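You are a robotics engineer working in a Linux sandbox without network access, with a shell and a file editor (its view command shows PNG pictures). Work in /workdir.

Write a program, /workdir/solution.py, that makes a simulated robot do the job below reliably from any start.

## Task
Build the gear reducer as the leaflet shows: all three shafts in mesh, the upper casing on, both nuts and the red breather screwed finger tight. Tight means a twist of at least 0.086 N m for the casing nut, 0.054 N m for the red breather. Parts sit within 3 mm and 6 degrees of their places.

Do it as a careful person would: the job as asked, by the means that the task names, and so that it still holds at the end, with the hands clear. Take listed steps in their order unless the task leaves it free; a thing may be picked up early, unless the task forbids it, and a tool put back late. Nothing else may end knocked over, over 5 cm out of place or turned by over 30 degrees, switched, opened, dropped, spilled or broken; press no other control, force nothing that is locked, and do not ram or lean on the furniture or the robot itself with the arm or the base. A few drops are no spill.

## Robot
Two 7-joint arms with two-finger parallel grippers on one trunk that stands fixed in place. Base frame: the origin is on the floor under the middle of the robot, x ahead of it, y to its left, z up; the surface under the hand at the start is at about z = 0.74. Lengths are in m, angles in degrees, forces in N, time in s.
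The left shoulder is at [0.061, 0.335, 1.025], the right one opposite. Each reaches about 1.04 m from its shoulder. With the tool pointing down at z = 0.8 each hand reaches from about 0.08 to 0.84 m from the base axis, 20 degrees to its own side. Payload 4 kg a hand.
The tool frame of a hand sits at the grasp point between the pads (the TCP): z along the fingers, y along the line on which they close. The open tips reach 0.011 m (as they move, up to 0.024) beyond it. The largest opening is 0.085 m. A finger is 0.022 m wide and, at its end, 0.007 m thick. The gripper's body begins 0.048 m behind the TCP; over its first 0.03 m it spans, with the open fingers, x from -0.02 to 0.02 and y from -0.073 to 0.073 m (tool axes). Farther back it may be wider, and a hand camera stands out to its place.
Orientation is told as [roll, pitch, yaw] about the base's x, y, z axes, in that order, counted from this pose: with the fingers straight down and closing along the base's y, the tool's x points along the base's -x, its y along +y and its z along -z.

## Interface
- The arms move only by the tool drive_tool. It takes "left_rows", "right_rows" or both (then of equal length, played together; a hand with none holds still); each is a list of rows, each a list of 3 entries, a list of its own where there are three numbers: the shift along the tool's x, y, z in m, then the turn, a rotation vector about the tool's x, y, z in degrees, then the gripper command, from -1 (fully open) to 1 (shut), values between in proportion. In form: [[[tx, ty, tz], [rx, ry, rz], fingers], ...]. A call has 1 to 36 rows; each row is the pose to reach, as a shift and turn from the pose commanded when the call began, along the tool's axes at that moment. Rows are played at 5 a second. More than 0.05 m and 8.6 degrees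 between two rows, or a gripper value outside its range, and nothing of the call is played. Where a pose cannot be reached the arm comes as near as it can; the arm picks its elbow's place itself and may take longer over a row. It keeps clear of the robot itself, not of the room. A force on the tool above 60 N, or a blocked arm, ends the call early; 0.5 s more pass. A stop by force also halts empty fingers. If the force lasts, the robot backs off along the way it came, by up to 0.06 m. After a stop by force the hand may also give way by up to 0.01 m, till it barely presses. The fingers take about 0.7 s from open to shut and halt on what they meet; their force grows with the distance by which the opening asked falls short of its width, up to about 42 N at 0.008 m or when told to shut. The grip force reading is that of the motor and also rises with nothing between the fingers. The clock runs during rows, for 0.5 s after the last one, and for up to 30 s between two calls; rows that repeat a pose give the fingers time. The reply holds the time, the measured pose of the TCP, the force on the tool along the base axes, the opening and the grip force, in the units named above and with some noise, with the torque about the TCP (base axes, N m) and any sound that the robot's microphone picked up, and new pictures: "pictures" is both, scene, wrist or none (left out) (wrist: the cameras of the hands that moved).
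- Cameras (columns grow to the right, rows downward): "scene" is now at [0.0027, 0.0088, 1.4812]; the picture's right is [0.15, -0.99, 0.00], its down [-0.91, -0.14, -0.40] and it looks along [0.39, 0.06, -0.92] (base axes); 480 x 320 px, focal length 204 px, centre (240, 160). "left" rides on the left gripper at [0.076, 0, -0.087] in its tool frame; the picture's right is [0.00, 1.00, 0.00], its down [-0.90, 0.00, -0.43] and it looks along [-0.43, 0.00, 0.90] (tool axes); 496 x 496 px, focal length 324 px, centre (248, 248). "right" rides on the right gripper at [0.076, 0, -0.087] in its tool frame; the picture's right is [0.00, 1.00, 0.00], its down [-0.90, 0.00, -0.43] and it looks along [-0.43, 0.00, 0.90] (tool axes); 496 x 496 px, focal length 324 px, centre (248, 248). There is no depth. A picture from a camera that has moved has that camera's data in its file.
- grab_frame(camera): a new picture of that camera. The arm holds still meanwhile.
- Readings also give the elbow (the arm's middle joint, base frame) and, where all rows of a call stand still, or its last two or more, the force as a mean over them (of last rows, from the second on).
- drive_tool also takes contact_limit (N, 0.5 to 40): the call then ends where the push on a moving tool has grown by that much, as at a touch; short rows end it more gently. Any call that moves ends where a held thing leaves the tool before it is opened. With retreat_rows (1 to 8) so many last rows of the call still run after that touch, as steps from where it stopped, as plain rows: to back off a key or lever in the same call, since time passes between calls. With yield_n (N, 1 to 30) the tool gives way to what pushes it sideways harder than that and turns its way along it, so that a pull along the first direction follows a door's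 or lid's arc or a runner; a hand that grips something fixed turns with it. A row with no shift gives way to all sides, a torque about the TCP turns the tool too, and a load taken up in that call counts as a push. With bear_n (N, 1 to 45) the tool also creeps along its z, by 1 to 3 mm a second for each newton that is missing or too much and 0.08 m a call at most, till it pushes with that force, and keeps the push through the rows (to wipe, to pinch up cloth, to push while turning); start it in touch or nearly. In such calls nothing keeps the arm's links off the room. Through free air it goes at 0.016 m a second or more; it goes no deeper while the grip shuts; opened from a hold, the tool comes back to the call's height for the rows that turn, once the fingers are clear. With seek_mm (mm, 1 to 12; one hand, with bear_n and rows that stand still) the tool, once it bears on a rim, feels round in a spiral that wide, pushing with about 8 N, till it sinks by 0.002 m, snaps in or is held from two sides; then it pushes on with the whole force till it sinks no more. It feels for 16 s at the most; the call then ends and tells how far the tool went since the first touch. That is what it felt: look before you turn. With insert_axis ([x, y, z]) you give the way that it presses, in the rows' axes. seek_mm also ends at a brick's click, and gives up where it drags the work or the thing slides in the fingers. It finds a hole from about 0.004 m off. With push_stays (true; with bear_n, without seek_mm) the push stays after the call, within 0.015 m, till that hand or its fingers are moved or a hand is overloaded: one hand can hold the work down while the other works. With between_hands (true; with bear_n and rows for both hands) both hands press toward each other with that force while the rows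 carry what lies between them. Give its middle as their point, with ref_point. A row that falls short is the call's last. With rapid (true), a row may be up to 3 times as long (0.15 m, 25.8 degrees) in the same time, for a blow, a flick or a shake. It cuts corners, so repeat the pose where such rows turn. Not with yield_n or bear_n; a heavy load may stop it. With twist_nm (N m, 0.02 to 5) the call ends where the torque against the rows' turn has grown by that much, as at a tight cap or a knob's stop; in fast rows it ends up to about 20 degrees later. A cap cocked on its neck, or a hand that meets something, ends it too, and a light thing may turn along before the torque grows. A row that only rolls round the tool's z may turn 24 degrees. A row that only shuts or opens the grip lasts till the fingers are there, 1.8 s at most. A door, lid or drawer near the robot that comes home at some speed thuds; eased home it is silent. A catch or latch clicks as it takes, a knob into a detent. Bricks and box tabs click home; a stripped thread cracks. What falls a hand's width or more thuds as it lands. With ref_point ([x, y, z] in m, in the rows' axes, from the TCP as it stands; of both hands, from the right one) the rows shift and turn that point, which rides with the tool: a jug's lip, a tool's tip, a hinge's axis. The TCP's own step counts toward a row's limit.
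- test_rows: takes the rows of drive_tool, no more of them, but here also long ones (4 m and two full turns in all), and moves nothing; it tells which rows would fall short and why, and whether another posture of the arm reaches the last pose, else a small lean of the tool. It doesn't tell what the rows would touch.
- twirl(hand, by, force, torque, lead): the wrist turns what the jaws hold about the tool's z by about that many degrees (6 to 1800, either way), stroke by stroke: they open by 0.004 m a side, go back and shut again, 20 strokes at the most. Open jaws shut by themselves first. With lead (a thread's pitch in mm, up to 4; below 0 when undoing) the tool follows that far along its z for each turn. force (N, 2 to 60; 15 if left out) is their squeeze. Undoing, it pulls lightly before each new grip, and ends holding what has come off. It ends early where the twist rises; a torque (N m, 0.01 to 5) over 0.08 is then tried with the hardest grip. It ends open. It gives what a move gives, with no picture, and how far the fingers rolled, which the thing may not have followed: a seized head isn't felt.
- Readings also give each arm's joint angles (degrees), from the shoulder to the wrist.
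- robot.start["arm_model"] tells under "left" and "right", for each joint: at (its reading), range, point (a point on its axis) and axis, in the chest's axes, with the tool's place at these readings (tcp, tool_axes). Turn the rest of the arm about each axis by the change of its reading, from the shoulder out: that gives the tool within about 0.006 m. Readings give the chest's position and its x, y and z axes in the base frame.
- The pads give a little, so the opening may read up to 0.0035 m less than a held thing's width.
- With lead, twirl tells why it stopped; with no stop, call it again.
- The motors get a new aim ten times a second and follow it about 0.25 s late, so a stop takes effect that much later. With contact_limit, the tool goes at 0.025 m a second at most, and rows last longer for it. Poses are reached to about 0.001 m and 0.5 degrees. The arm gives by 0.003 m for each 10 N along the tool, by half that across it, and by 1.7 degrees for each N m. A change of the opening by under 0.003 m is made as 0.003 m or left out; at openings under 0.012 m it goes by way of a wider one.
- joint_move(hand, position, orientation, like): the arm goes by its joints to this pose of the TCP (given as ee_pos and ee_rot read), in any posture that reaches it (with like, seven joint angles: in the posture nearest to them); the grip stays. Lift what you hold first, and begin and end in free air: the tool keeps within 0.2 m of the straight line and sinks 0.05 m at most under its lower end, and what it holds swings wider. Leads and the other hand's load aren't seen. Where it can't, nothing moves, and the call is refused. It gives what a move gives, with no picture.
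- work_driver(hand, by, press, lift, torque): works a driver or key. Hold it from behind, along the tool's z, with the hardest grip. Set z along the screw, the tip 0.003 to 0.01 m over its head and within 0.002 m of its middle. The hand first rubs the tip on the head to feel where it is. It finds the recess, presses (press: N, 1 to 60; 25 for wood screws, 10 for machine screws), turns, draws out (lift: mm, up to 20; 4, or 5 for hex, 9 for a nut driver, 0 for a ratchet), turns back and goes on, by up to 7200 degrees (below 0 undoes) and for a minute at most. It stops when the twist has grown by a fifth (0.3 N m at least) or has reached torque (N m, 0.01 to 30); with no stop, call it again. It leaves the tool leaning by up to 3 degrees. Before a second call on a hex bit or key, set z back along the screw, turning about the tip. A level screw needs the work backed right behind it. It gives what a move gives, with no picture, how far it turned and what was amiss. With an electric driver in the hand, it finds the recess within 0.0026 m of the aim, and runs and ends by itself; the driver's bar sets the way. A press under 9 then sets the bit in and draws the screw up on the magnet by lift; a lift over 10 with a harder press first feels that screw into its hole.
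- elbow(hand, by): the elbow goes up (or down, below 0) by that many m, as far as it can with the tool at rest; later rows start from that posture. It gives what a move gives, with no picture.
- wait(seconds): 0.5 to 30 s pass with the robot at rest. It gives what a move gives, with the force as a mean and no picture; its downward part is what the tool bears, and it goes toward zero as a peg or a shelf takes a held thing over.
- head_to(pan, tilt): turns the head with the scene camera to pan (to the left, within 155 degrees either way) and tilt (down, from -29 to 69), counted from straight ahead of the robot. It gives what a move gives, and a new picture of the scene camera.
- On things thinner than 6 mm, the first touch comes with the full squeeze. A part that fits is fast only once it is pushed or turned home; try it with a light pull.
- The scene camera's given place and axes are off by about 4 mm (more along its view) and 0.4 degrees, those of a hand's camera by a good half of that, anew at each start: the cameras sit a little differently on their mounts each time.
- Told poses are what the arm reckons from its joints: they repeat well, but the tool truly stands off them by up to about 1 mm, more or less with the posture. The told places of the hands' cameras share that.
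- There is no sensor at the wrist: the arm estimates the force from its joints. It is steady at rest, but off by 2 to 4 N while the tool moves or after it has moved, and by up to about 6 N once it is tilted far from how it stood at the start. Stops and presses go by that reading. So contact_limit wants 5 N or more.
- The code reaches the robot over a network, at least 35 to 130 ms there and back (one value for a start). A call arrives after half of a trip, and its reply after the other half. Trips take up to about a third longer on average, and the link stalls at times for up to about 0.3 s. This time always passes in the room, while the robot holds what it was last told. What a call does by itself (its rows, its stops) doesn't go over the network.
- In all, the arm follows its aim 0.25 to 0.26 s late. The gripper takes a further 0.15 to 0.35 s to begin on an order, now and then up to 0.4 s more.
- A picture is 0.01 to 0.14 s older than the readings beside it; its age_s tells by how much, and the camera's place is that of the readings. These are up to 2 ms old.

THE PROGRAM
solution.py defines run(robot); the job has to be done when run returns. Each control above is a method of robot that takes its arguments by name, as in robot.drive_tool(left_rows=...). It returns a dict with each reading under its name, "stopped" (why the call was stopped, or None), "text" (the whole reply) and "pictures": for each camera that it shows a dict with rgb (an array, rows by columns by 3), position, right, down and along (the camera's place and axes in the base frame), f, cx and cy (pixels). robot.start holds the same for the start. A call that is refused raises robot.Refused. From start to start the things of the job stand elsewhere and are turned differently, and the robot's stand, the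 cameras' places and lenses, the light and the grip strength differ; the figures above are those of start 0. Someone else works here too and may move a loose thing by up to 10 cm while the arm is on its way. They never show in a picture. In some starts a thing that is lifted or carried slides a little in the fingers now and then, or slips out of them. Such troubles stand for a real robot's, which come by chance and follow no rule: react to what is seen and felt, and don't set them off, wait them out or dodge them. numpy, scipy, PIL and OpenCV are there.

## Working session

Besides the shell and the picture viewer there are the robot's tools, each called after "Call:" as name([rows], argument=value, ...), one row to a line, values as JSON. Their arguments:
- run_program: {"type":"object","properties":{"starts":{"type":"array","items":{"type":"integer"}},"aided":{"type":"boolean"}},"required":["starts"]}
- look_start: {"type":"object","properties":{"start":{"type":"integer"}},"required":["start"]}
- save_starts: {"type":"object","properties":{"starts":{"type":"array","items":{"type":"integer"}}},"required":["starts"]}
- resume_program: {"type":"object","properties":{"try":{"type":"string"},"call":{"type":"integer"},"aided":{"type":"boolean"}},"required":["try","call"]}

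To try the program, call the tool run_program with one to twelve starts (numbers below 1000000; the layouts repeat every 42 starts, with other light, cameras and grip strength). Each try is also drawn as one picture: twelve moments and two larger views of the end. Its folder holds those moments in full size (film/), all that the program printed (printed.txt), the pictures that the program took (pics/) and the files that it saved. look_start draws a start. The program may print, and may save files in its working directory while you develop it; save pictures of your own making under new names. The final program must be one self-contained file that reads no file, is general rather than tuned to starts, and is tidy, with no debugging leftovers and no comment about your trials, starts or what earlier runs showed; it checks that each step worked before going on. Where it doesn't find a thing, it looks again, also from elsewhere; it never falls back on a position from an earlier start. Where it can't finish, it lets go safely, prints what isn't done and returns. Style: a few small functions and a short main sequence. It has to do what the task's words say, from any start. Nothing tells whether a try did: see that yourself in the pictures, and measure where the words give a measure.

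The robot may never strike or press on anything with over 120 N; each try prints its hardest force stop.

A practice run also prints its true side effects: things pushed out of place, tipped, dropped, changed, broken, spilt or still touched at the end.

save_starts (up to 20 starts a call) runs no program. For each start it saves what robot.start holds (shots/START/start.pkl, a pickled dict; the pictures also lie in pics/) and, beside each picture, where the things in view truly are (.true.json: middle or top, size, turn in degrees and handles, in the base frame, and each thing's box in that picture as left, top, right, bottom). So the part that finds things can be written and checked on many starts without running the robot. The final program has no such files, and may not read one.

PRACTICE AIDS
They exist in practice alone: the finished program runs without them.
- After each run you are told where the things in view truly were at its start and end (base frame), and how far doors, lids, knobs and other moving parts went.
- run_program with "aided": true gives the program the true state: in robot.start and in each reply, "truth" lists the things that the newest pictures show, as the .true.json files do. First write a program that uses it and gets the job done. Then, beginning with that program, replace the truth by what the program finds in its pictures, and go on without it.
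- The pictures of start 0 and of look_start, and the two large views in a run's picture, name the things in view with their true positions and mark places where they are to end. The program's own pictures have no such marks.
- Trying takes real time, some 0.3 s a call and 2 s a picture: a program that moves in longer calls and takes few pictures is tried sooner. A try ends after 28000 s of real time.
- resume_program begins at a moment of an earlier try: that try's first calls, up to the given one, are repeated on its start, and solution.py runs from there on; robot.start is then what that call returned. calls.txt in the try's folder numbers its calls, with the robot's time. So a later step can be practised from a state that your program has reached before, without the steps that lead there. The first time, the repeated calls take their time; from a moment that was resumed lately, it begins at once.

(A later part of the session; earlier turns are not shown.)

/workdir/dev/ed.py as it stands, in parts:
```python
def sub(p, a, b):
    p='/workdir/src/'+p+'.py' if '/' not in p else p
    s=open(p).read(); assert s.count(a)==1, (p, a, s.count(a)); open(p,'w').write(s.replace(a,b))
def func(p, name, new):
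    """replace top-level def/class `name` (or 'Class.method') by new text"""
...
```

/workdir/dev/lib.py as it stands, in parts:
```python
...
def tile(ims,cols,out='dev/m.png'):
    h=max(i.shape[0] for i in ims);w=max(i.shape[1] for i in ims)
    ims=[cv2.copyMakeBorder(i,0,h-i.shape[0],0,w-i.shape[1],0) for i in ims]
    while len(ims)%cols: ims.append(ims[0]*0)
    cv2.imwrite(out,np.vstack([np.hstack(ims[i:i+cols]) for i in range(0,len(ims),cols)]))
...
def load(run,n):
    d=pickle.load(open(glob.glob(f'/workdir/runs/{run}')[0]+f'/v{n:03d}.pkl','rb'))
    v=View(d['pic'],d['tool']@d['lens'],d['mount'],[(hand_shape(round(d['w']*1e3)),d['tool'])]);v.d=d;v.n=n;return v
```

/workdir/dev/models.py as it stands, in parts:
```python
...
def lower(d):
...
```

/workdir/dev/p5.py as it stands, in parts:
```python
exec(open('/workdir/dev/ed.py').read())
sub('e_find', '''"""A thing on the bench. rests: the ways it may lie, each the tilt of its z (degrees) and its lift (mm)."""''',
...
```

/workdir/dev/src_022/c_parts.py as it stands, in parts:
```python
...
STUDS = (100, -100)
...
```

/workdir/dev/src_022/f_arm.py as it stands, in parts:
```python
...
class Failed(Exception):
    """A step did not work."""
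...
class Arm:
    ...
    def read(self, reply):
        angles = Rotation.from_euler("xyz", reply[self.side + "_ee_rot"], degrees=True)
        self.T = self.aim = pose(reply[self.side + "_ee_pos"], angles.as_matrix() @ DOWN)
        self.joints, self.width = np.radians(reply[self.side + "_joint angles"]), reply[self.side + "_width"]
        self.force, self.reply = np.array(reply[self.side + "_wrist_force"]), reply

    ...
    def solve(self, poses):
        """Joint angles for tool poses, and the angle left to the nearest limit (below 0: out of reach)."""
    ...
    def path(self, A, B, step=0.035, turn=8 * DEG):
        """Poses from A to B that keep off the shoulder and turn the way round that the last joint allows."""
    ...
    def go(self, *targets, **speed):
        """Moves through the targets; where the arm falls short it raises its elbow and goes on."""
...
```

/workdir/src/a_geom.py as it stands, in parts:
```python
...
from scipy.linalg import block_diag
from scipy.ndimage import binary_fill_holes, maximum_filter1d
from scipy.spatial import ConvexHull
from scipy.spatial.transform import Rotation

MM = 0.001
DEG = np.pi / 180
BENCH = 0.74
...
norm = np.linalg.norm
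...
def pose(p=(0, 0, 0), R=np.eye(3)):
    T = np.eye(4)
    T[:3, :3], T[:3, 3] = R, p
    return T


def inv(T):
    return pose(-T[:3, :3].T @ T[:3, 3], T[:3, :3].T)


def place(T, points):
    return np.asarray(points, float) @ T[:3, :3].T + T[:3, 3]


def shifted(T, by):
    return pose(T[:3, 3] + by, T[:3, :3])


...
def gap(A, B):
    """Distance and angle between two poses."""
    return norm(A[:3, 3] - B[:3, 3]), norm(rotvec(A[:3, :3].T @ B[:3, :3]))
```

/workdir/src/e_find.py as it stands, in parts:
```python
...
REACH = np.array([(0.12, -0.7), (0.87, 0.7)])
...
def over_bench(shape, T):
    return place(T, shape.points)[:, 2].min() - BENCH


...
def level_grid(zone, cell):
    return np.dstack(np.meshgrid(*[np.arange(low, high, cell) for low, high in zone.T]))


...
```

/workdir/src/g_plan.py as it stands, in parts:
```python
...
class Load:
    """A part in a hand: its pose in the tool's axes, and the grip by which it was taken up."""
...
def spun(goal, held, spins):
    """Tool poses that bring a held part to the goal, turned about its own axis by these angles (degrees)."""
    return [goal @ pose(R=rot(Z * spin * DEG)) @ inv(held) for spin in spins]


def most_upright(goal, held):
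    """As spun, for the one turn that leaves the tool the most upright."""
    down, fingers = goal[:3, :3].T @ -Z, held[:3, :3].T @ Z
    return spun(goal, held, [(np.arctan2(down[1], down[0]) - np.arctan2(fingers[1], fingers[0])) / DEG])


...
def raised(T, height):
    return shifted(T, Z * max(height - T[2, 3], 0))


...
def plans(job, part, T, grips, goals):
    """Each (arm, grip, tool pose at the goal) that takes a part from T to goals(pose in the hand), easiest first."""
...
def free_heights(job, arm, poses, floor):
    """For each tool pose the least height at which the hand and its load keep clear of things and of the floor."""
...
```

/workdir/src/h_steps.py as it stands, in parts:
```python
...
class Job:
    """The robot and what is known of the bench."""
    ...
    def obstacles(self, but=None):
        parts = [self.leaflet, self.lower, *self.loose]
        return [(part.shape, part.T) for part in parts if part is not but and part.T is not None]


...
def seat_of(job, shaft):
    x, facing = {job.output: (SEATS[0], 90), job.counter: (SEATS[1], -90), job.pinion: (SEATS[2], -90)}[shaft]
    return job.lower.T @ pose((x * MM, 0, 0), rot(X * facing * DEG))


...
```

```bash
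cd /workdir && grep -n "left the tool" -B12 -A3 runs/027_start57/log.txt | cut -c1-260 | head -40; grep -n "find " runs/027_start57/log.txt | head -12 | cut -c1-200
```

```text
180-135 235.6 l D 1 pictures=wrist p[666.9 471.9 842.9] r[0.0 -0.2 -72.1] F[-1.1 0.7 -0.2] M[-0.18 -0.32 0.08] w85.1 g0.2 q[-10.0 53.0 8.0 61.0 -7.0 66.0 -90.0]   
181-# view 40
182-# reach_for COUNTER v[40] [667.8, 470.9, 772.7] z[-0.954, -0.301, 0.001] x[0.034, -0.11, -0.993] moved [0.9, -0.8, 0.4] [-1.5, -0.5, -0.3] s[0.58]
183-136 237.1 l D 3 p[667.0 471.9 842.9] r[0.0 -0.2 -72.1] F[-1.2 0.6 -0.3] M[-0.18 -0.32 0.08] w67.1 g0.1 q[-10.0 53.0 8.0 61.0 -7.0 66.0 -90.0]   
184-137 238.1 l D 2 p[666.3 472.4 817.8] r[-0.1 -1.5 -72.5] F[-0.8 0.0 0.7] M[-0.02 -0.09 0.07] w67.1 g0.1 q[-11.0 54.0 7.0 63.0 -8.0 64.0 -89.0]   
185-138 240.0 l D 7 contact_limit=10 p[667.6 471.6 798.2] r[-0.1 -1.5 -72.5] F[0.2 0.2 -0.9] M[-0.11 -0.06 0.08] w67.1 g0.0 q[-11.0 56.0 7.0 63.0 -8.0 61.0 -89.0]   
186-139 241.6 l D 3 p[667.4 471.6 798.4] r[-0.1 -1.5 -72.5] F[0.2 -0.2 -1.4] M[-0.08 -0.09 0.04] w56.1 g32.9 q[-11.0 56.0 7.0 63.0 -8.0 61.0 -89.0]   
187-140 242.9 l D 4 p[667.7 471.3 812.2] r[-0.1 -1.5 -72.5] F[-0.3 -0.7 -6.9] M[0.04 -0.13 0.04] w56.1 g32.2 q[-11.0 55.0 7.0 63.0 -8.0 63.0 -89.0]   
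188-141 243.7 l D 1 pictures=wrist p[667.7 471.4 812.6] r[-0.1 -1.5 -72.5] F[-0.6 -0.7 -7.0] M[0.04 -0.17 0.03] w56.1 g32.4 q[-11.0 55.0 7.0 63.0 -8.0 63.0 -89.0]   
189-# view 41
190-# check_load COUNTER v[41] [668.4, 470.4, 786.9] z[-0.952, -0.307, 0.001] x[0.038, -0.122, -0.992] moved [0.2, -0.3, -0.0] [-0.7, -0.2, 0.4] s[0.62]
191-143 257.6 l D 24 p[489.8 202.3 850.4] r[0.0 0.1 129.6] F[-0.5 0.6 -6.6] M[-0.27 -0.14 -0.07] w56.1 g32.6 q[-6.0 37.0 -34.0 102.0 27.0 50.0 10.0]   
192:144 260.7 l D 18 p[491.0 88.5 870.8] r[0.0 0.0 90.2] F[0.6 0.1 -1.3] M[-0.13 0.09 0.01] w3.3 g1.0 q[3.0 44.0 -44.0 90.0 34.0 60.0 33.0] STOP stopped in row 12 (left hand): the held thing left the tool; the commanded pose is now the measured one  heard: thu
193:# carry FAILED the left arm: stopped in row 12 (left hand): the held thing left the tool
194:# MISHAP the left arm: stopped in row 12 (left hand): the held thing left the tool
195-# ENDED 3 call 144 cpu 10
196-# STEP 4 countershaft
197-145 261.7 l wait seconds=0.5 p[490.9 88.5 870.6] r[0.1 -0.1 90.2] F[0.7 0.0 -1.0] M[-0.09 0.12 0.01] w0.0 g25.1 q[3.0 44.0 -44.0 90.0 34.0 60.0 33.0]   heard: thud
63:# find lower casing [531.2, 42.1, 786.2] z[0.001, 0.001, 1.0] x[-0.001, -1.0, 0.001] [4.2s]
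105:# find upper casing [656.7, -283.1, 740.3] z[-0.004, -0.005, 1.0] x[0.405, -0.914, -0.003] [3.3s]
107:# find shaft rest [653.3, 304.1, 741.2] z[-0.001, 0.0, 1.0] x[0.484, 0.875, 0.0] [1.5s]
109:# find plug block [494.9, -280.1, 751.9] z[0.0, -0.0, 1.0] x[0.0, -1.0, -0.0] [2.2s]
111:# find output shaft [404.2, 84.7, 768.7] z[0.711, 0.563, 0.421] x[0.248, 0.36, -0.899] [9.3s]
113:# find pinion shaft [691.0, 372.4, 781.9] z[0.876, -0.482, 0.005] x[0.012, 0.012, -1.0] [4.8s]
115:# find countershaft [667.3, 471.3, 772.7] z[-0.952, -0.306, -0.027] x[0.069, -0.129, -0.989] [8.4s]
117:# find red breather [431.5, -239.8, 749.9] z[-0.399, -0.917, 0.01] x[0.792, -0.351, -0.499] [8.0s]
119:# find casing nut [677.8, -94.6, 745.5] z[0.006, 0.009, 1.0] x[0.878, 0.479, -0.01] [4.1s]
121:# find casing nut [436.5, -135.6, 744.7] z[-0.008, 0.011, 1.0] x[0.547, 0.837, -0.005] [4.0s]
267:# find countershaft None [30.3s]
334:# find countershaft None [31.9s]
```

```bash
cd /workdir && for d in runs/02[367]_* runs/018_*; do echo -n "$d "; grep -m1 "find lower" $d/log.txt | cut -c21-42 | tr '\n' ' '; grep -m1 "get_bearings LEAFLET" $d/log.txt | sed 's/.*\] \[\(.*\) moved.*/\1/' | cut -c1-100; done; ls shots | head -3; cat dev/drop.py; cat dev/g1.py dev/lib.py
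```

```text
runs/023_start3 [431.0, -58.6, 794.1]  857.0, -37.8, 740.0] z[0.0, -0.0, 1.0] x[-0.047, 0.999, 0.0]
runs/023_start43 [578.9, -109.9, 790.3] 979.4, -231.0, 740.0] z[0.0, -0.0, 1.0] x[-0.064, 0.998, 0.0]
runs/023_start48 [581.9, 92.8, 793.0] z 1016.6, 182.7, 740.0] z[-0.0, 0.0, 1.0] x[-0.018, 1.0, -0.0]
runs/023_start5 [531.1, -109.4, 791.8] 919.3, -51.6, 740.0] z[0.0, -0.0, 1.0] x[-0.167, 0.986, 0.0]
runs/023_start50 [532.6, -7.7, 792.9] z 923.3, 66.0, 740.0] z[0.0, -0.0, 1.0] x[-0.016, 1.0, 0.0]
runs/023_start52 [479.8, 36.1, 793.0] z 807.4, 45.2, 740.0] z[0.0, -0.0, 1.0] x[0.06, 0.998, 0.0]
runs/026_start43 [579.0, -110.0, 790.3] 979.7, -230.8, 740.0] z[0.0, -0.0, 1.0] x[-0.064, 0.998, 0.0]
runs/026_start48 [581.6, 92.8, 792.5] z 1017.0, 180.9, 740.0] z[0.0, -0.0, 1.0] x[-0.021, 1.0, 0.0]
runs/026_start53 [529.8, -12.5, 790.5]  958.0, -50.4, 740.0] z[0.0, -0.0, 1.0] x[-0.187, 0.982, 0.0]
runs/026_start54 [581.6, -58.5, 791.5]  978.4, -34.6, 740.0] z[0.0, 0.0, 1.0] x[-0.051, 0.999, -0.0]
runs/026_start55 [528.2, 40.8, 799.2] z 881.2, 140.7, 740.0] z[0.0, 0.0, 1.0] x[-0.052, 0.999, -0.0]
runs/026_start56 [428.9, 42.5, 792.3] z 863.4, 76.8, 740.1] z[0.0, -0.0, 1.0] x[-0.069, 0.998, 0.0]
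runs/027_start57 [531.2, 42.1, 786.2] z 922.3, -30.7, 740.0] z[0.0, 0.0, 1.0] x[-0.069, 0.998, -0.0]
runs/027_start58 [480.7, -56.2, 795.6]  898.0, -91.8, 740.0] z[0.0, -0.0, 1.0] x[-0.173, 0.985, 0.0]
runs/027_start59 [583.5, -58.0, 795.1]  977.6, -26.6, 740.0] z[0.0, -0.0, 1.0] x[0.034, 0.999, 0.0]
runs/027_start60 [431.2, 93.1, 794.1] z 798.9, 183.5, 740.0] z[-0.0, -0.0, 1.0] x[-0.103, 0.995, 0.0]
runs/027_start61 [579.8, 41.1, 794.4] z 973.4, 7.5, 740.0] z[0.0, 0.0, 1.0] x[0.1, 0.995, -0.0]
runs/027_start62 [429.7, -58.5, 795.4]  815.9, -23.4, 740.0] z[-0.0, -0.0, 1.0] x[-0.006, 1.0, 0.0]
runs/018_start42 [479.6, -57.1, 794.0]  847.9, 28.1, 740.0] z[0.0, -0.0, 1.0] x[0.165, 0.986, 0.0]
runs/018_start44 [432.5, -59.1, 796.0]  787.9, -157.3, 740.0] z[0.0, -0.001, 1.0] x[-0.238, 0.971, 0.001]
runs/018_start46 [429.9, -58.5, 794.4]  846.3, -161.2, 740.0] z[0.0, 0.0, 1.0] x[-0.195, 0.981, -0.0]
runs/018_start47 [529.0, -107.5, 797.0] 939.1, -46.3, 740.0] z[0.0, 0.0, 1.0] x[-0.258, 0.966, 0.0]
runs/018_start49 None [4.2s] 876.5, 181.3, 740.0] z[0.0, -0.0, 1.0] x[-0.171, 0.985, 0.0]
runs/018_start51 [580.1, -107.7, 792.7] 931.1, -65.3, 740.0] z[0.0, -0.0, 1.0] x[-0.064, 0.998, 0.0]
0
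1
10
_carry2, _dropped, _tries = carry, set(), {}
def _seed(): return int(abs(LOG['start']['left_ee_pos'][0] * 1e4 + LOG['start']['right_ee_pos'][1] * 1e7))
def carry(job, arm, target):
    part = arm.load.part
    order = [job.output, job.counter, job.pinion, job.upper, *job.nuts, job.breather]
    rng = np.random.default_rng(_seed() + order.index(part))
    if part not in _dropped and WANT(_seed(), order.index(part)) and np.all(abs(place(inv(job.lower.T), target[:3, 3]))[:2] < (0.13, 0.05)):
        _dropped.add(part); orig = arm.go
        def go(*targets, **speed):
            del arm.go
            k = rng.choice([k for k, T in enumerate(targets) if over_bench(part.shape, T @ arm.load.held) > 0.035])
            orig(*targets[:k + 1], **speed)
            note('DROP', part.name, _p(inv(job.lower.T) @ arm.T @ arm.load.held))
            arm.fingers(arm.width + 0.008); arm.fingers(0)
            raise Failed('dropped on purpose')
        arm.go = go
    return _carry2(job, arm, target)
_attempt2 = attempt
def attempt(job, step, part, again):
    _tries[part] = _tries.get(part, 0) + 1
    if _tries[part] > 3:
        part.fitted = True; note('GIVEN UP', part.name); return not again
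    return _attempt2(job, step, part, again)
WANT = lambda seed, k: k >= (0, 1, 3, 4)[seed % 4]
import sys
exec(open('/workdir/dev/lib.py').read())
def setup(run,state,lo,hi):
    d=f'/workdir/runs/{run}'
    st=pickle.load(open(d+f'/state{state}.pkl','rb'))
    V=[load(run,n) for n in range(lo,hi+1)]
    class R: start=st['start']
    job=Job(R)
    for p,(T,f) in zip([job.leaflet,job.lower,*job.loose],st['parts']): p.T,p.fitted=T,f
    return job,V
def _p(T): return f"{np.round(T[:3,3]*1e3)} z{np.round(T[:3,2],2)}"
if __name__=='__main__':
    job,V=setup(sys.argv[1],*map(int,sys.argv[2:5]))
    for name in sys.argv[5:]:
        part=eval('job.'+name); t=time.time()
        G=tumbled_guesses(part,V,job.obstacles(part),job.lower.T[:3,3])
        print(name,_p(part.T),f'{time.time()-t:.0f}s')
        for fill,T in G[:10]:
            near=clearest(V,part.shape,T,job.obstacles(part))
            if not near: print(f'{fill:.3f}',_p(T),'hidden'); continue
            U,s=refine(part.shape,T,near,FREE,(6,4,3,2,1.5,1),job.obstacles(part))
            print(f'{fill:.3f}',_p(T),'->',_p(U),np.round(s,2))
import glob,pickle,json,time
for _f in sorted(glob.glob('/workdir/src/*.py')): exec(compile(open(_f).read(),_f,'exec'))
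def draw(v,items,sc=3,pad=12,size=None,gamma=1):
    U=[]
    for sh,T in items:
        i=v.edges_of(sh,T,[it for it in items if it[1] is not T]);U.append(v.pixels(place(T,sh.points[i])))
    U=np.vstack(U) if U else np.zeros((0,2))
    if len(U) and pad is not None: lo=np.maximum(U.min(0)-pad,0).astype(int);hi=np.minimum(U.max(0)+pad,v.size).astype(int)
    else: lo=np.zeros(2,int);hi=v.size
    if size: sc=size/max(hi-lo)
    im=cv2.resize(v.rgb[lo[1]:hi[1],lo[0]:hi[0],::-1],None,fx=sc,fy=sc,interpolation=cv2.INTER_CUBIC)
    if gamma!=1: im=(255*(im/255.)**gamma).astype(np.uint8)
    for u in ((U-lo+0.5)*sc-0.5): cv2.circle(im,tuple((u*8).astype(int)),6,(255,0,255),-1,cv2.LINE_AA,3)
    return im
def tile(ims,cols,out='dev/m.png'):
    h=max(i.shape[0] for i in ims);w=max(i.shape[1] for i in ims)
    ims=[cv2.copyMakeBorder(i,0,h-i.shape[0],0,w-i.shape[1],0) for i in ims]
    while len(ims)%cols: ims.append(ims[0]*0)
    cv2.imwrite(out,np.vstack([np.hstack(ims[i:i+cols]) for i in range(0,len(ims),cols)]))
class Fake:
    def __init__(s,n): s.start=pickle.load(open(f'/workdir/shots/{n}/start.pkl','rb'))
def load(run,n):
    d=pickle.load(open(glob.glob(f'/workdir/runs/{run}')[0]+f'/v{n:03d}.pkl','rb'))
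    v=View(d['pic'],d['tool']@d['lens'],d['mount'],[(hand_shape(round(d['w']*1e3)),d['tool'])]);v.d=d;v.n=n;return v
```

View /workdir/runs/027_start57/film.png

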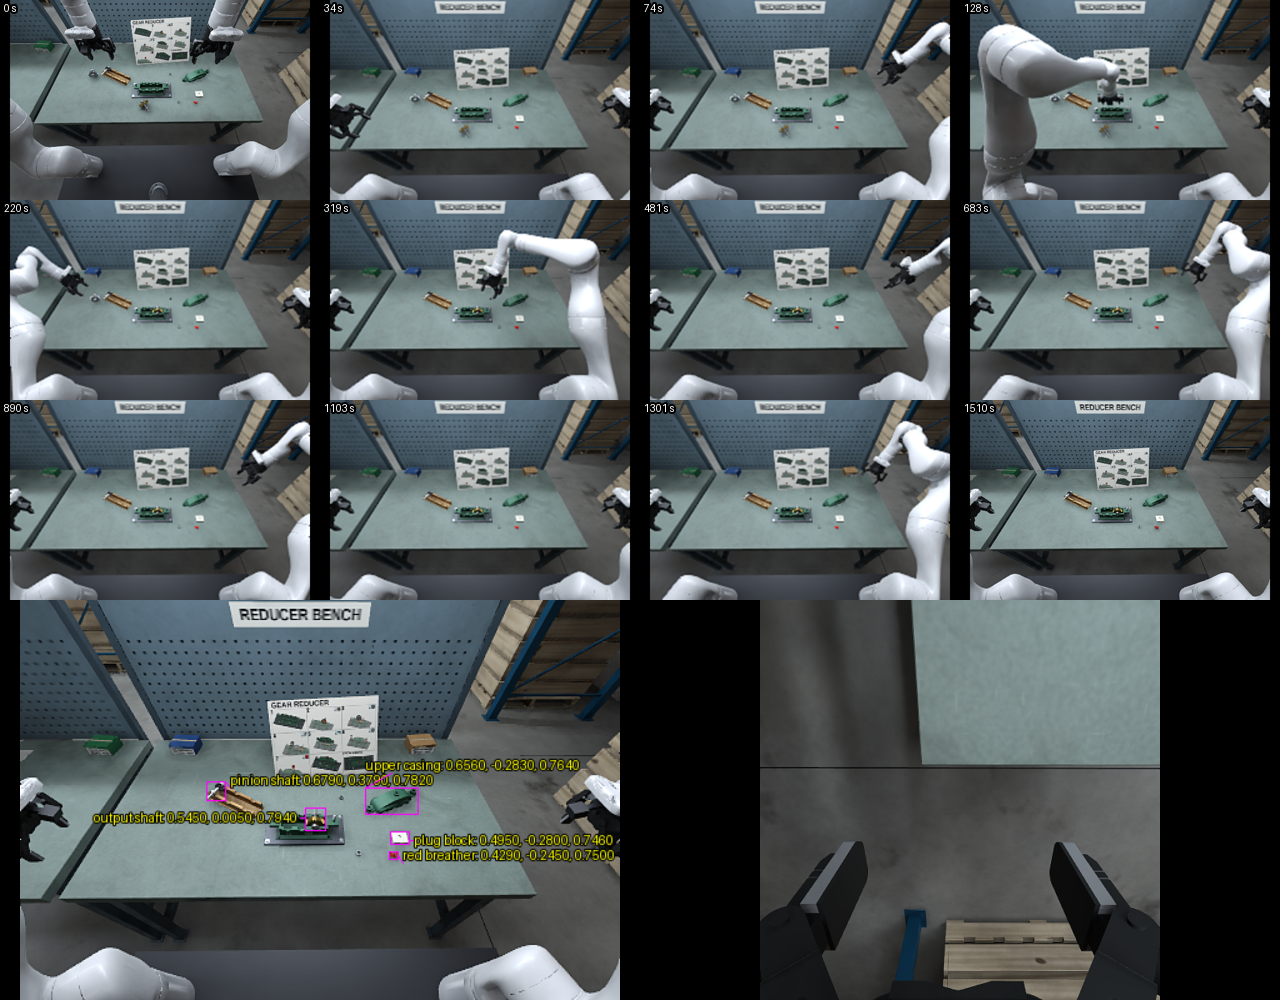

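```bash
cd /workdir && cp -r src dev/src_027 && cat dev/ed.py && cat > dev/p30.py <<'EOF'
exec(open('/workdir/dev/ed.py').read())
sub('a_geom', "from scipy.spatial import ConvexHull\n", "from scipy.sparse.csgraph import dijkstra\nfrom scipy.spatial import ConvexHull, cKDTree\n")
func('g_plan', 'carry', '''def slip_risks(job, load, grid, tree):
    """How bad a slip would be at each point of a grid: a long fall is, above all with the bench's front edge open."""
    points = np.vstack([place(T, shape.points) for shape, T in job.obstacles(load.part)])
    tops = np.zeros(grid.shape[:2])
    np.maximum.at(tops.reshape(-1), tree.query(points[:, :2])[1], points[:, 2] - BENCH)
    size = 2 * round(max(load.part.shape.radius, 0.04) / 0.01) + 3
    falls = cv2.dilate(tops, cv2.getStructuringElement(cv2.MORPH_ELLIPSE, (size, size)))
    exposed, inland = np.maximum.accumulate(tops, axis=1) < 0.03, grid[..., 0] - job.spots[:, 0].min() + 0.04
    return (0.01 + falls + exposed * np.exp(-inland / (0.05 + 3 * falls))).ravel()


def safest_line(job, arm, target):
    """Poses to the target along the line of the least risk; the load is turned where the risk is lowest."""
    grid = level_grid(REACH, 0.01)
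    tree = cKDTree(grid.reshape(-1, 2))
    first, last = tree.query([arm.T[:2, 3], target[:2, 3]])[1]
    out = norm(tree.data - arm.pivots[0, :2], axis=1)
    awkward = (out < min(0.37, out[first], out[last])) | (out > max(0.72, out[first], out[last]))
    risks = slip_risks(job, arm.load, grid, tree) + awkward
    steps = tree.sparse_distance_matrix(tree, 0.023, output_type="coo_matrix")
    steps.data *= risks[steps.row] + risks[steps.col]
    onward, line = dijkstra(steps, indices=last, return_predecessors=True)[1], [first]
    while line[-1] != last:
        line.append(onward[line[-1]])
    spots = np.vstack([arm.T[:2, 3], uniform_filter1d(tree.data[line], 3, axis=0)[1:-1], target[:2, 3]])
    turns = [arm.T, *arm.path(arm.T, target, 1, DEG)]
    turn = risks[line[1:]] ** -2 / np.sum(risks[line[1:]] ** -2) * (len(turns) - 1)
    rows = np.r_[0, np.cumsum(np.maximum(norm(np.diff(spots, axis=0), axis=1) / 0.02, turn / 7))]
    evenly = np.linspace(0, rows[-1], int(rows[-1]) + 2)
    values = [np.interp(evenly, rows, values) for values in (*spots.T, np.r_[0, np.cumsum(turn)])]
    return [pose((x, y, target[2, 3]), turns[round(k)][:3, :3]) for x, y, k in zip(*values)]


def carry(job, arm, target):
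    """Takes the load to the target low over the bench, along the safest line if the arm can follow that."""
    lines = [safest_line(job, arm, target)] if norm((target - arm.T)[:2, 3]) > 0.04 else []
    ways = []
    for line in lines + [[arm.T, *arm.path(arm.T, target, 0.02)]]:
        heights = maximum_filter1d(free_heights(job, arm, line, BENCH), 3)
        if heights.max() < np.inf:
            way = [pose((*T[:2, 3], z), T[:3, :3]) for T, z in zip(line, heights)]
            ways.append([*way[:-1], raised(target, heights[-1]), target])
    if not ways:
        raise Failed(f"there is no free way for the {arm.load.part.name}")
    arm.go(*next(filter(arm.reaches, ways), ways[-1]), step=0.021, turn=8.1 * DEG)
''')
sub('a_geom', "binary_fill_holes, maximum_filter1d", "binary_fill_holes, maximum_filter1d, uniform_filter1d")
EOF
python3 dev/p30.py
cat > dev/t30.py <<'EOF'
import sys
exec(open('/workdir/dev/lib.py').read())
def note(*a): pass
def _p(T): return ''
ims=[]
for run in sys.argv[1:]:
    st=pickle.load(open(f'/workdir/runs/{run}/state1.pkl','rb'))
    class R: start=st['start']
    job=Job(R)
    for p,(T,f) in zip([job.leaflet,job.lower,*job.loose],st['parts']): p.T,p.fitted=T,f
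    job.spots=st['spots']
    S=500
    im=np.full((int(0.8*S),int(1.3*S),3),255,np.uint8)
    def px(p): return np.c_[(0.65-np.atleast_2d(p)[:,1])*S,(0.95-np.atleast_2d(p)[:,0])*S].astype(int)
    cv2.line(im,tuple(px((job.spots[:,0].min()-0.04,0.65))[0]),tuple(px((job.spots[:,0].min()-0.04,-0.65))[0]),(0,0,0))
    for sh,T in job.obstacles():
        for u in px(place(T,sh.points)): cv2.circle(im,tuple(u),0,(120,120,120))
    todo=[(p,bearing_grips,seat_of(job,p),0.046) for p in (job.output,job.counter,job.pinion)]+[(job.upper,hood_grips,job.lower.T,0.048)]+[(n,nut_grips,job.lower.T@pose((x*MM,0,0.036)),0.02) for n,x in zip(job.nuts,STUDS)]
    for (p,grips,goal,up),col in zip(todo,[(0,160,220),(255,0,0),(0,0,255),(0,160,0),(200,0,200),(200,200,0)]):
        goals=(lambda held: most_upright(goal,held)) if grips is bearing_grips else (lambda held: spun(goal,held,[0] if p is job.upper else range(0,360,30)))
        pl=next(plans(job,p,p.T,grips(p.T),goals),None)
        if pl:
            arm,grip,target=pl
            arm.T=arm.aim=shifted(grip.T,Z*0.014); arm.joints=arm.solve([arm.T])[0][0]; arm.width=grip.width; arm.opening=0
            arm.load=Load(p,inv(grip.T)@p.T,grip)
            t=time.time(); line=safest_line(job,arm,shifted(target,Z*up)); t1=time.time()-t
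            h=maximum_filter1d(free_heights(job,arm,line,BENCH),3)
            way=[pose((*T[:2,3],z),T[:3,:3]) for T,z in zip(line,h)]
            ob=[over_bench(p.shape,T@arm.load.held) for T in way]
            print(run,p.name,arm.side,len(line),f'{t1:.1f} {time.time()-t:.1f}s room {arm.solve(way)[1].min()/DEG:.0f} maxturn {max(gap(a,b)[1] for a,b in zip(way,way[1:]))/DEG:.1f}','high rows',sum(o>0.03 for o in ob),'max',round(max(ob)*1e3))
            for T,o in zip(way,ob): cv2.circle(im,tuple(px(T[:3,3])[0]),int(1+o*40),col,-1)
        p.T=goal
    ims.append(im)
tile(ims,2)
EOF
python3 dev/t30.py 027_start57 027_start58 027_start59 027_start61 026_start48 027_start62
```

```text
def sub(p, a, b):
    p='/workdir/src/'+p+'.py' if '/' not in p else p
    s=open(p).read(); assert s.count(a)==1, (p, a, s.count(a)); open(p,'w').write(s.replace(a,b))
def func(p, name, new):
    """replace top-level def/class `name` (or 'Class.method') by new text"""
    import ast
    p='/workdir/src/'+p+'.py'
    s=open(p).read(); body=ast.parse(s).body
    for n in name.split('.'):
        node=next(x for x in body if getattr(x,'name',None)==n); body=getattr(node,'body',[])
    L=s.split('\n'); a=min([node.lineno]+[d.lineno for d in node.decorator_list])-1
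    if new.strip(): L[a:node.end_lineno]=new.strip('\n').split('\n')
    else: L[a:node.end_lineno+(1 if '.' in name else 2)]=[]
    open(p,'w').write('\n'.join(L))
027_start57 output shaft left 29 0.0 1.0s room 29 maxturn 6.0 high rows 27 max 74
027_start57 countershaft left 38 0.0 0.4s room 10 maxturn 6.9 high rows 10 max 93
027_start57 pinion shaft left 24 0.0 0.4s room 13 maxturn 3.8 high rows 14 max 93
027_start57 upper casing right 24 0.0 0.5s room 18 maxturn 4.8 high rows 8 max 103
027_start57 casing nut right 18 0.0 0.2s room 36 maxturn 6.9 high rows 6 max 103
027_start57 casing nut right 29 0.0 0.3s room 10 maxturn 4.9 high rows 6 max 103
027_start58 output shaft right 17 0.0 0.2s room 41 maxturn 5.1 high rows 6 max 73
027_start58 countershaft left 37 0.0 0.4s room 43 maxturn 7.0 high rows 6 max 93
027_start58 pinion shaft left 29 0.0 0.4s room 25 maxturn 1.8 high rows 14 max 83
027_start58 upper casing right 40 0.0 0.4s room 34 maxturn 7.0 high rows 7 max 103
027_start58 casing nut left 33 0.0 1.3s room 41 maxturn 6.8 high rows 32 max 103
027_start58 casing nut right 30 0.0 0.3s room 25 maxturn 1.6 high rows 6 max 103
027_start59 output shaft right 34 0.0 0.3s room 16 maxturn 6.1 high rows 6 max 73
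027_start59 countershaft left 29 0.0 0.4s room 9 maxturn 2.9 high rows 6 max 93
027_start59 pinion shaft left 30 0.0 0.4s room 10 maxturn 1.9 high rows 14 max 83
027_start59 upper casing right 25 0.0 0.4s room 28 maxturn 0.8 high rows 8 max 103
027_start59 casing nut right 31 0.0 0.3s room 5 maxturn 5.3 high rows 14 max 103
027_start59 casing nut right 43 0.0 1.7s room 27 maxturn 6.9 high rows 36 max 103
027_start61 output shaft left 34 0.0 0.4s room -67 maxturn 5.3 high rows 20 max 73
027_start61 countershaft left 21 0.0 0.3s room 29 maxturn 6.9 high rows 6 max 93
027_start61 pinion shaft left 25 0.0 0.4s room 27 maxturn 0.7 high rows 14 max 83
027_start61 upper casing right 40 0.0 0.5s room 11 maxturn 7.0 high rows 11 max 103
027_start61 casing nut right 9 0.0 0.2s room 45 maxturn 6.2 high rows 9 max 103
027_start61 casing nut right 52 0.0 0.5s room 6 maxturn 7.0 high rows 15 max 103
026_start48 output shaft left 22 0.0 0.8s room 23 maxturn 5.9 high rows 22 max 74
026_start48 countershaft left 38 0.0 0.4s room 23 maxturn 6.9 high rows 6 max 93
026_start48 pinion shaft left 26 0.0 0.4s room 14 maxturn 6.8 high rows 18 max 93
026_start48 upper casing right 25 0.0 0.5s room 18 maxturn 5.9 high rows 9 max 103
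026_start48 casing nut right 10 0.0 0.2s room 17 maxturn 3.8 high rows 6 max 103
027_start62 output shaft right 19 0.0 0.2s room 37 maxturn 5.4 high rows 6 max 73
027_start62 countershaft right 31 0.0 0.5s room 28 maxturn 6.9 high rows 15 max 93
027_start62 pinion shaft left 26 0.0 0.4s room 30 maxturn 1.8 high rows 15 max 83
027_start62 upper casing right 19 0.0 0.5s room 30 maxturn 6.9 high rows 16 max 103
027_start62 casing nut left 16 0.0 0.2s room 35 maxturn 3.2 high rows 6 max 103
027_start62 casing nut left 35 0.0 0.3s room 12 maxturn 2.7 high rows 9 max 103
```

View /workdir/dev/m.png

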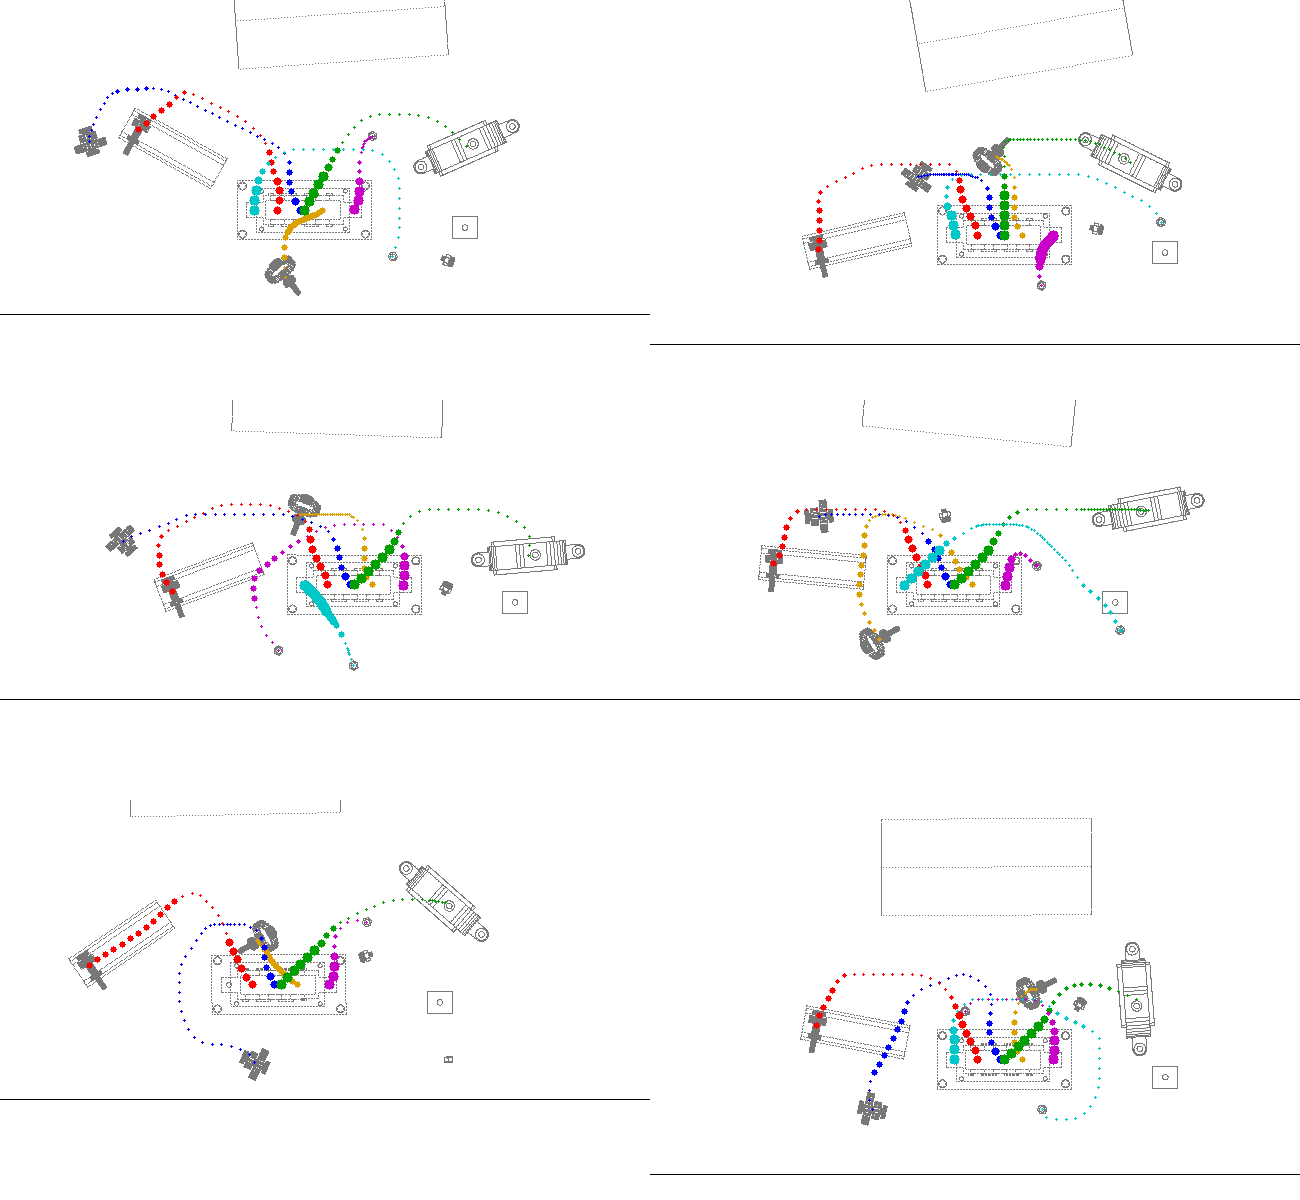

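```bash
cd /workdir && cat > dev/p31.py <<'EOF'
exec(open('/workdir/dev/ed.py').read())
func('g_plan', 'slip_risks', '''def slip_risks(job, load, grid):
    """How bad a slip would be at each point of a grid: a long fall is, the more so towards the bench's front edge."""
    points = np.vstack([place(T, shape.points) for shape, T in job.obstacles(load.part)])
    tops = np.zeros(grid.shape[:2])
    np.maximum.at(tops.reshape(-1), cKDTree(grid.reshape(-1, 2)).query(points[:, :2])[1], points[:, 2] - BENCH)
    size = 2 * round(max(load.part.shape.radius, 0.04) / 0.01) + 1
    falls = cv2.dilate(tops, cv2.getStructuringElement(cv2.MORPH_ELLIPSE, (size, size)))
    exposed, inland = np.maximum.accumulate(tops, axis=1) < 0.03, grid[..., 0] - job.spots[:, 0].min() + 0.04
    return (0.015 + 3 * falls + exposed * np.exp(-inland / (0.05 + 3 * falls))).ravel()


def cheapest_line(points, costs, ends, halt):
    """Indices of the cheapest line between two points of a grid, with a halt worth that length somewhere on it."""
    steps = cKDTree(points).sparse_distance_matrix(cKDTree(points), 0.023, output_type="coo_matrix")
    steps.data *= (costs[steps.row] + costs[steps.col]) / 2
    totals, (back, onward) = dijkstra(steps, indices=ends, return_predecessors=True)
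    line = [np.argmin(totals.sum(0) + halt * costs)]
    while line[0] != ends[0]:
        line.insert(0, back[line[0]])
    while line[-1] != ends[1]:
        line.append(onward[line[-1]])
    return line
''')
func('g_plan', 'safest_line', '''def safest_line(job, arm, target, reach):
    """Poses to the target, within that reach, along the line of least risk; they turn where the risk is lowest."""
    grid, turns = level_grid(REACH, 0.01), [arm.T, *arm.path(arm.T, target, 1, DEG)]
    points = grid.reshape(-1, 2)
    ends, out = [norm(points - T[:2, 3], axis=1).argmin() for T in (arm.T, target)], norm(points - arm.pivots[0, :2], axis=1)
    risks = slip_risks(job, arm.load, grid) + (out < min(0.37, *out[ends])) + (out > max(reach, *out[ends]))
    line = cheapest_line(points, risks, ends, len(turns) * 0.003)
    spots = np.vstack([arm.T[:2, 3], uniform_filter1d(points[line], 3, axis=0)[1:-1], target[:2, 3]])
    turn = risks[line[1:]] ** -3 / np.sum(risks[line[1:]] ** -3) * (len(turns) - 1)
    rows = np.r_[0, np.cumsum(np.maximum(norm(np.diff(spots, axis=0), axis=1) / 0.02, turn / 7))]
    evenly = np.linspace(0, rows[-1], int(rows[-1]) + 2)
    values = [np.interp(evenly, rows, values) for values in (*spots.T, np.r_[0, np.cumsum(turn)])]
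    return [pose((x, y, target[2, 3]), turns[round(k)][:3, :3]) for x, y, k in zip(*values)]
''')
sub('g_plan', "lines = [safest_line(job, arm, target)] if norm((target - arm.T)[:2, 3]) > 0.04 else []", "lines = [safest_line(job, arm, target, reach) for reach in (0.72, 0.62) if norm((target - arm.T)[:2, 3]) > 0.04]")
EOF
python3 dev/p31.py; sed -i 's/safest_line(job,arm,shifted(target,Z\*up))/safest_line(job,arm,shifted(target,Z*up),0.72)/' dev/t30.py;  python3 dev/t30.py 027_start57 027_start58 027_start59 027_start61 026_start48 027_start62 | cut -c5- | grep -v nut
```

```text
start57 output shaft left 44 0.0 0.5s room 5 maxturn 6.0 high rows 18 max 73
start57 countershaft left 37 0.0 0.4s room 12 maxturn 6.9 high rows 11 max 93
start57 pinion shaft left 24 0.0 0.4s room 14 maxturn 3.8 high rows 14 max 83
start57 upper casing right 24 0.0 0.4s room 18 maxturn 5.7 high rows 8 max 103
start58 output shaft right 19 0.0 0.2s room 41 maxturn 5.1 high rows 6 max 73
start58 countershaft left 38 0.0 0.4s room 43 maxturn 7.0 high rows 6 max 93
start58 pinion shaft left 28 0.0 0.4s room 25 maxturn 1.8 high rows 14 max 83
start58 upper casing right 40 0.0 0.4s room 38 maxturn 7.0 high rows 7 max 103
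start59 output shaft right 34 0.0 0.3s room 22 maxturn 6.1 high rows 6 max 73
start59 countershaft left 29 0.0 0.3s room 8 maxturn 2.9 high rows 6 max 93
start59 pinion shaft left 29 0.0 0.3s room 11 maxturn 1.9 high rows 14 max 83
start59 upper casing right 26 0.0 0.4s room 24 maxturn 0.8 high rows 8 max 103
start61 output shaft left 36 0.0 0.4s room -6 maxturn 5.3 high rows 16 max 73
start61 countershaft left 20 0.0 0.3s room 30 maxturn 6.9 high rows 6 max 93
start61 pinion shaft left 26 0.0 0.3s room 27 maxturn 0.7 high rows 13 max 83
start61 upper casing right 40 0.0 0.5s room 7 maxturn 7.0 high rows 11 max 103
start48 output shaft left 30 0.0 0.3s room 22 maxturn 5.9 high rows 8 max 73
start48 countershaft left 35 0.0 0.4s room 23 maxturn 6.9 high rows 6 max 93
start48 pinion shaft left 32 0.0 0.4s room 5 maxturn 3.9 high rows 22 max 83
start48 upper casing right 26 0.0 0.4s room 17 maxturn 5.9 high rows 9 max 103
start62 output shaft right 20 0.0 0.2s room 37 maxturn 5.4 high rows 6 max 73
start62 countershaft right 30 0.0 0.4s room 15 maxturn 6.9 high rows 16 max 93
start62 pinion shaft left 25 0.0 0.4s room 30 maxturn 1.8 high rows 15 max 83
start62 upper casing right 31 0.0 0.4s room 30 maxturn 6.9 high rows 14 max 103
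```

View /workdir/dev/m.png

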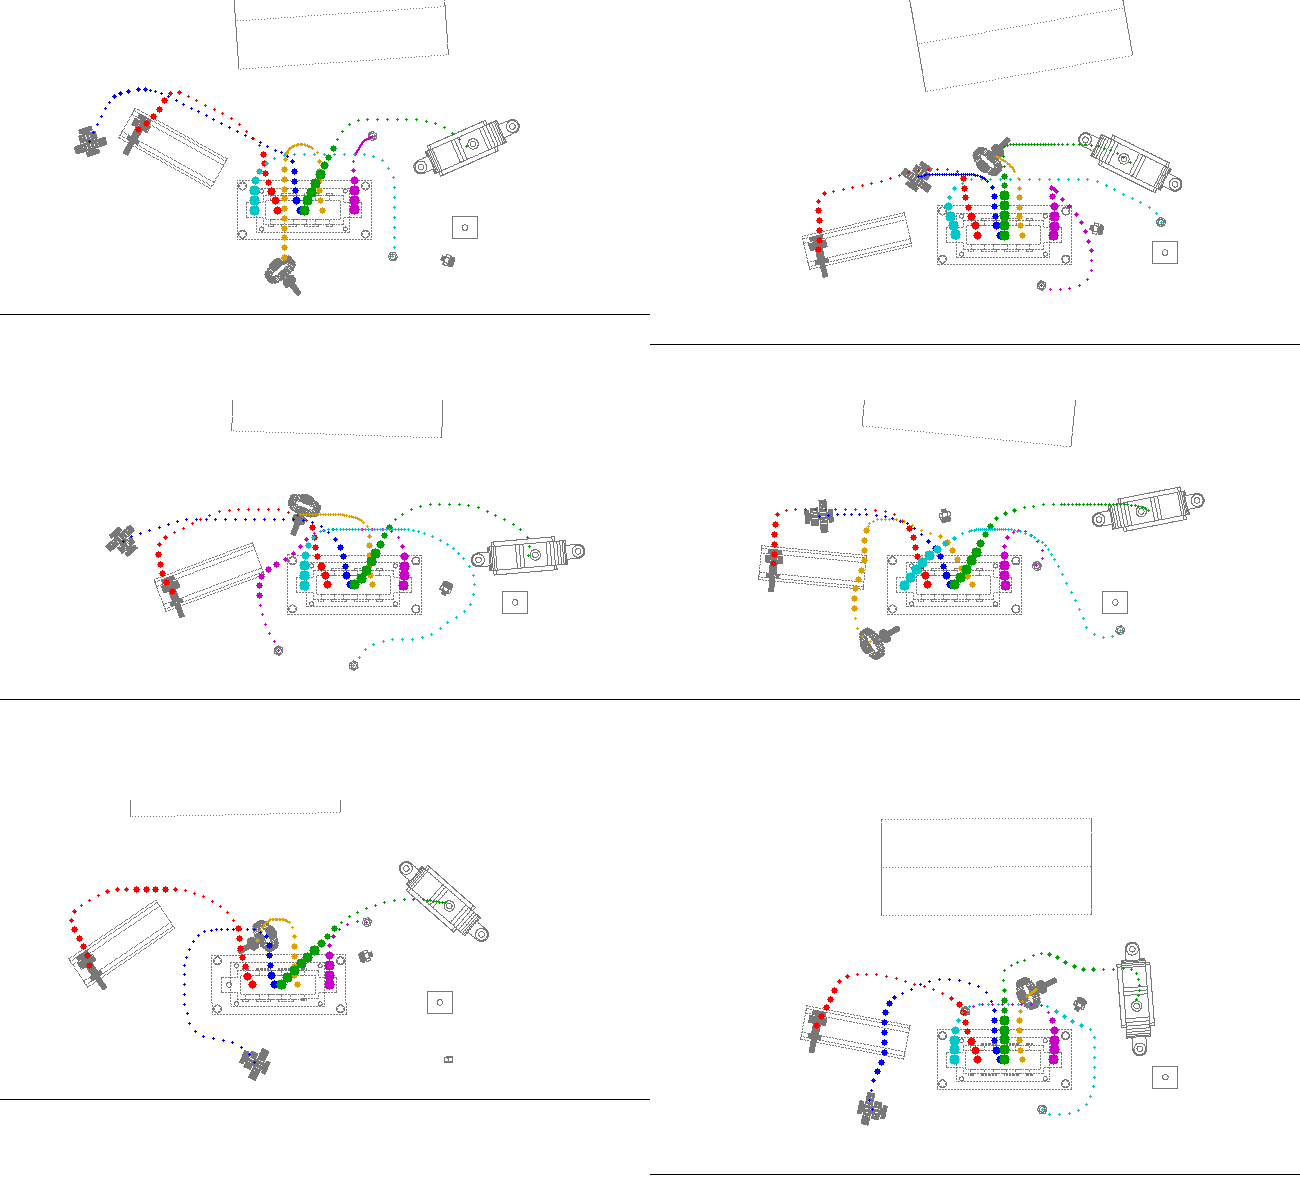

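```bash
cd /workdir && cat > dev/p32.py <<'EOF'
exec(open('/workdir/dev/ed.py').read())
sub('g_plan', "return (0.015 + 3 * falls + exposed * np.exp(-inland / (0.05 + 3 * falls))).ravel()", "return (0.015 + 3 * falls + 2 * cv2.blur(falls, (5, 5)) + exposed * np.exp(-inland / (0.04 + 3 * falls))).ravel()")
EOF
python3 dev/p32.py;  python3 dev/t30.py 027_start57 027_start60 026_start53 027_start61 026_start48 027_start62 026_start54 026_start55 | cut -c5- | grep -v nut
```

```text
start57 output shaft left 55 0.0 0.4s room 6 maxturn 6.0 high rows 16 max 73
start57 countershaft left 41 0.0 0.4s room 9 maxturn 6.9 high rows 9 max 93
start57 pinion shaft left 25 0.0 0.4s room 10 maxturn 4.8 high rows 14 max 83
start57 upper casing right 24 0.0 0.4s room 18 maxturn 6.7 high rows 8 max 103
start60 output shaft left 22 0.0 0.2s room 38 maxturn 5.1 high rows 6 max 73
start60 countershaft left 61 0.0 0.5s room 22 maxturn 6.9 high rows 11 max 93
start60 pinion shaft left 27 0.0 0.4s room 28 maxturn 1.9 high rows 14 max 83
start60 upper casing right 22 0.0 0.4s room 26 maxturn 0.9 high rows 8 max 103
start53 output shaft left 24 0.0 0.3s room 43 maxturn 5.8 high rows 9 max 73
start53 countershaft left 36 0.0 0.4s room 37 maxturn 7.0 high rows 6 max 93
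start53 pinion shaft left 32 0.0 0.4s room 34 maxturn 0.8 high rows 13 max 83
start53 upper casing right 20 0.0 0.4s room 24 maxturn 1.9 high rows 13 max 103
start61 output shaft left 26 0.0 0.3s room 32 maxturn 5.3 high rows 7 max 73
start61 countershaft left 22 0.0 0.3s room 29 maxturn 6.9 high rows 7 max 93
start61 pinion shaft left 27 0.0 0.3s room 22 maxturn 0.7 high rows 13 max 83
start61 upper casing right 41 0.0 0.5s room 17 maxturn 7.0 high rows 11 max 103
start48 output shaft left 30 0.0 0.3s room 19 maxturn 5.9 high rows 8 max 73
start48 countershaft left 38 0.0 0.4s room 23 maxturn 6.9 high rows 6 max 93
start48 pinion shaft left 45 0.0 0.4s room 23 maxturn 3.9 high rows 14 max 93
start48 upper casing right 26 0.0 0.5s room 17 maxturn 5.9 high rows 9 max 103
start62 output shaft right 21 0.0 0.2s room 37 maxturn 5.4 high rows 6 max 73
start62 countershaft right 24 0.0 0.3s room 26 maxturn 6.9 high rows 6 max 93
start62 pinion shaft left 29 0.0 0.4s room 30 maxturn 0.9 high rows 15 max 83
start62 upper casing right 31 0.0 0.5s room 30 maxturn 6.9 high rows 16 max 103
start54 output shaft right 20 0.0 0.3s room 25 maxturn 5.0 high rows 6 max 73
start54 pinion shaft left 23 0.0 0.4s room 8 maxturn 5.9 high rows 13 max 83
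start54 upper casing right 25 0.0 0.5s room 31 maxturn 7.0 high rows 17 max 103
start55 output shaft right 41 0.0 0.3s room 17 maxturn 6.1 high rows 7 max 73
start55 countershaft left 22 0.0 0.3s room 44 maxturn 7.0 high rows 6 max 93
start55 pinion shaft left 30 0.0 0.3s room 31 maxturn 0.8 high rows 13 max 83
start55 upper casing right 20 0.0 0.4s room 37 maxturn 6.9 high rows 9 max 103
```

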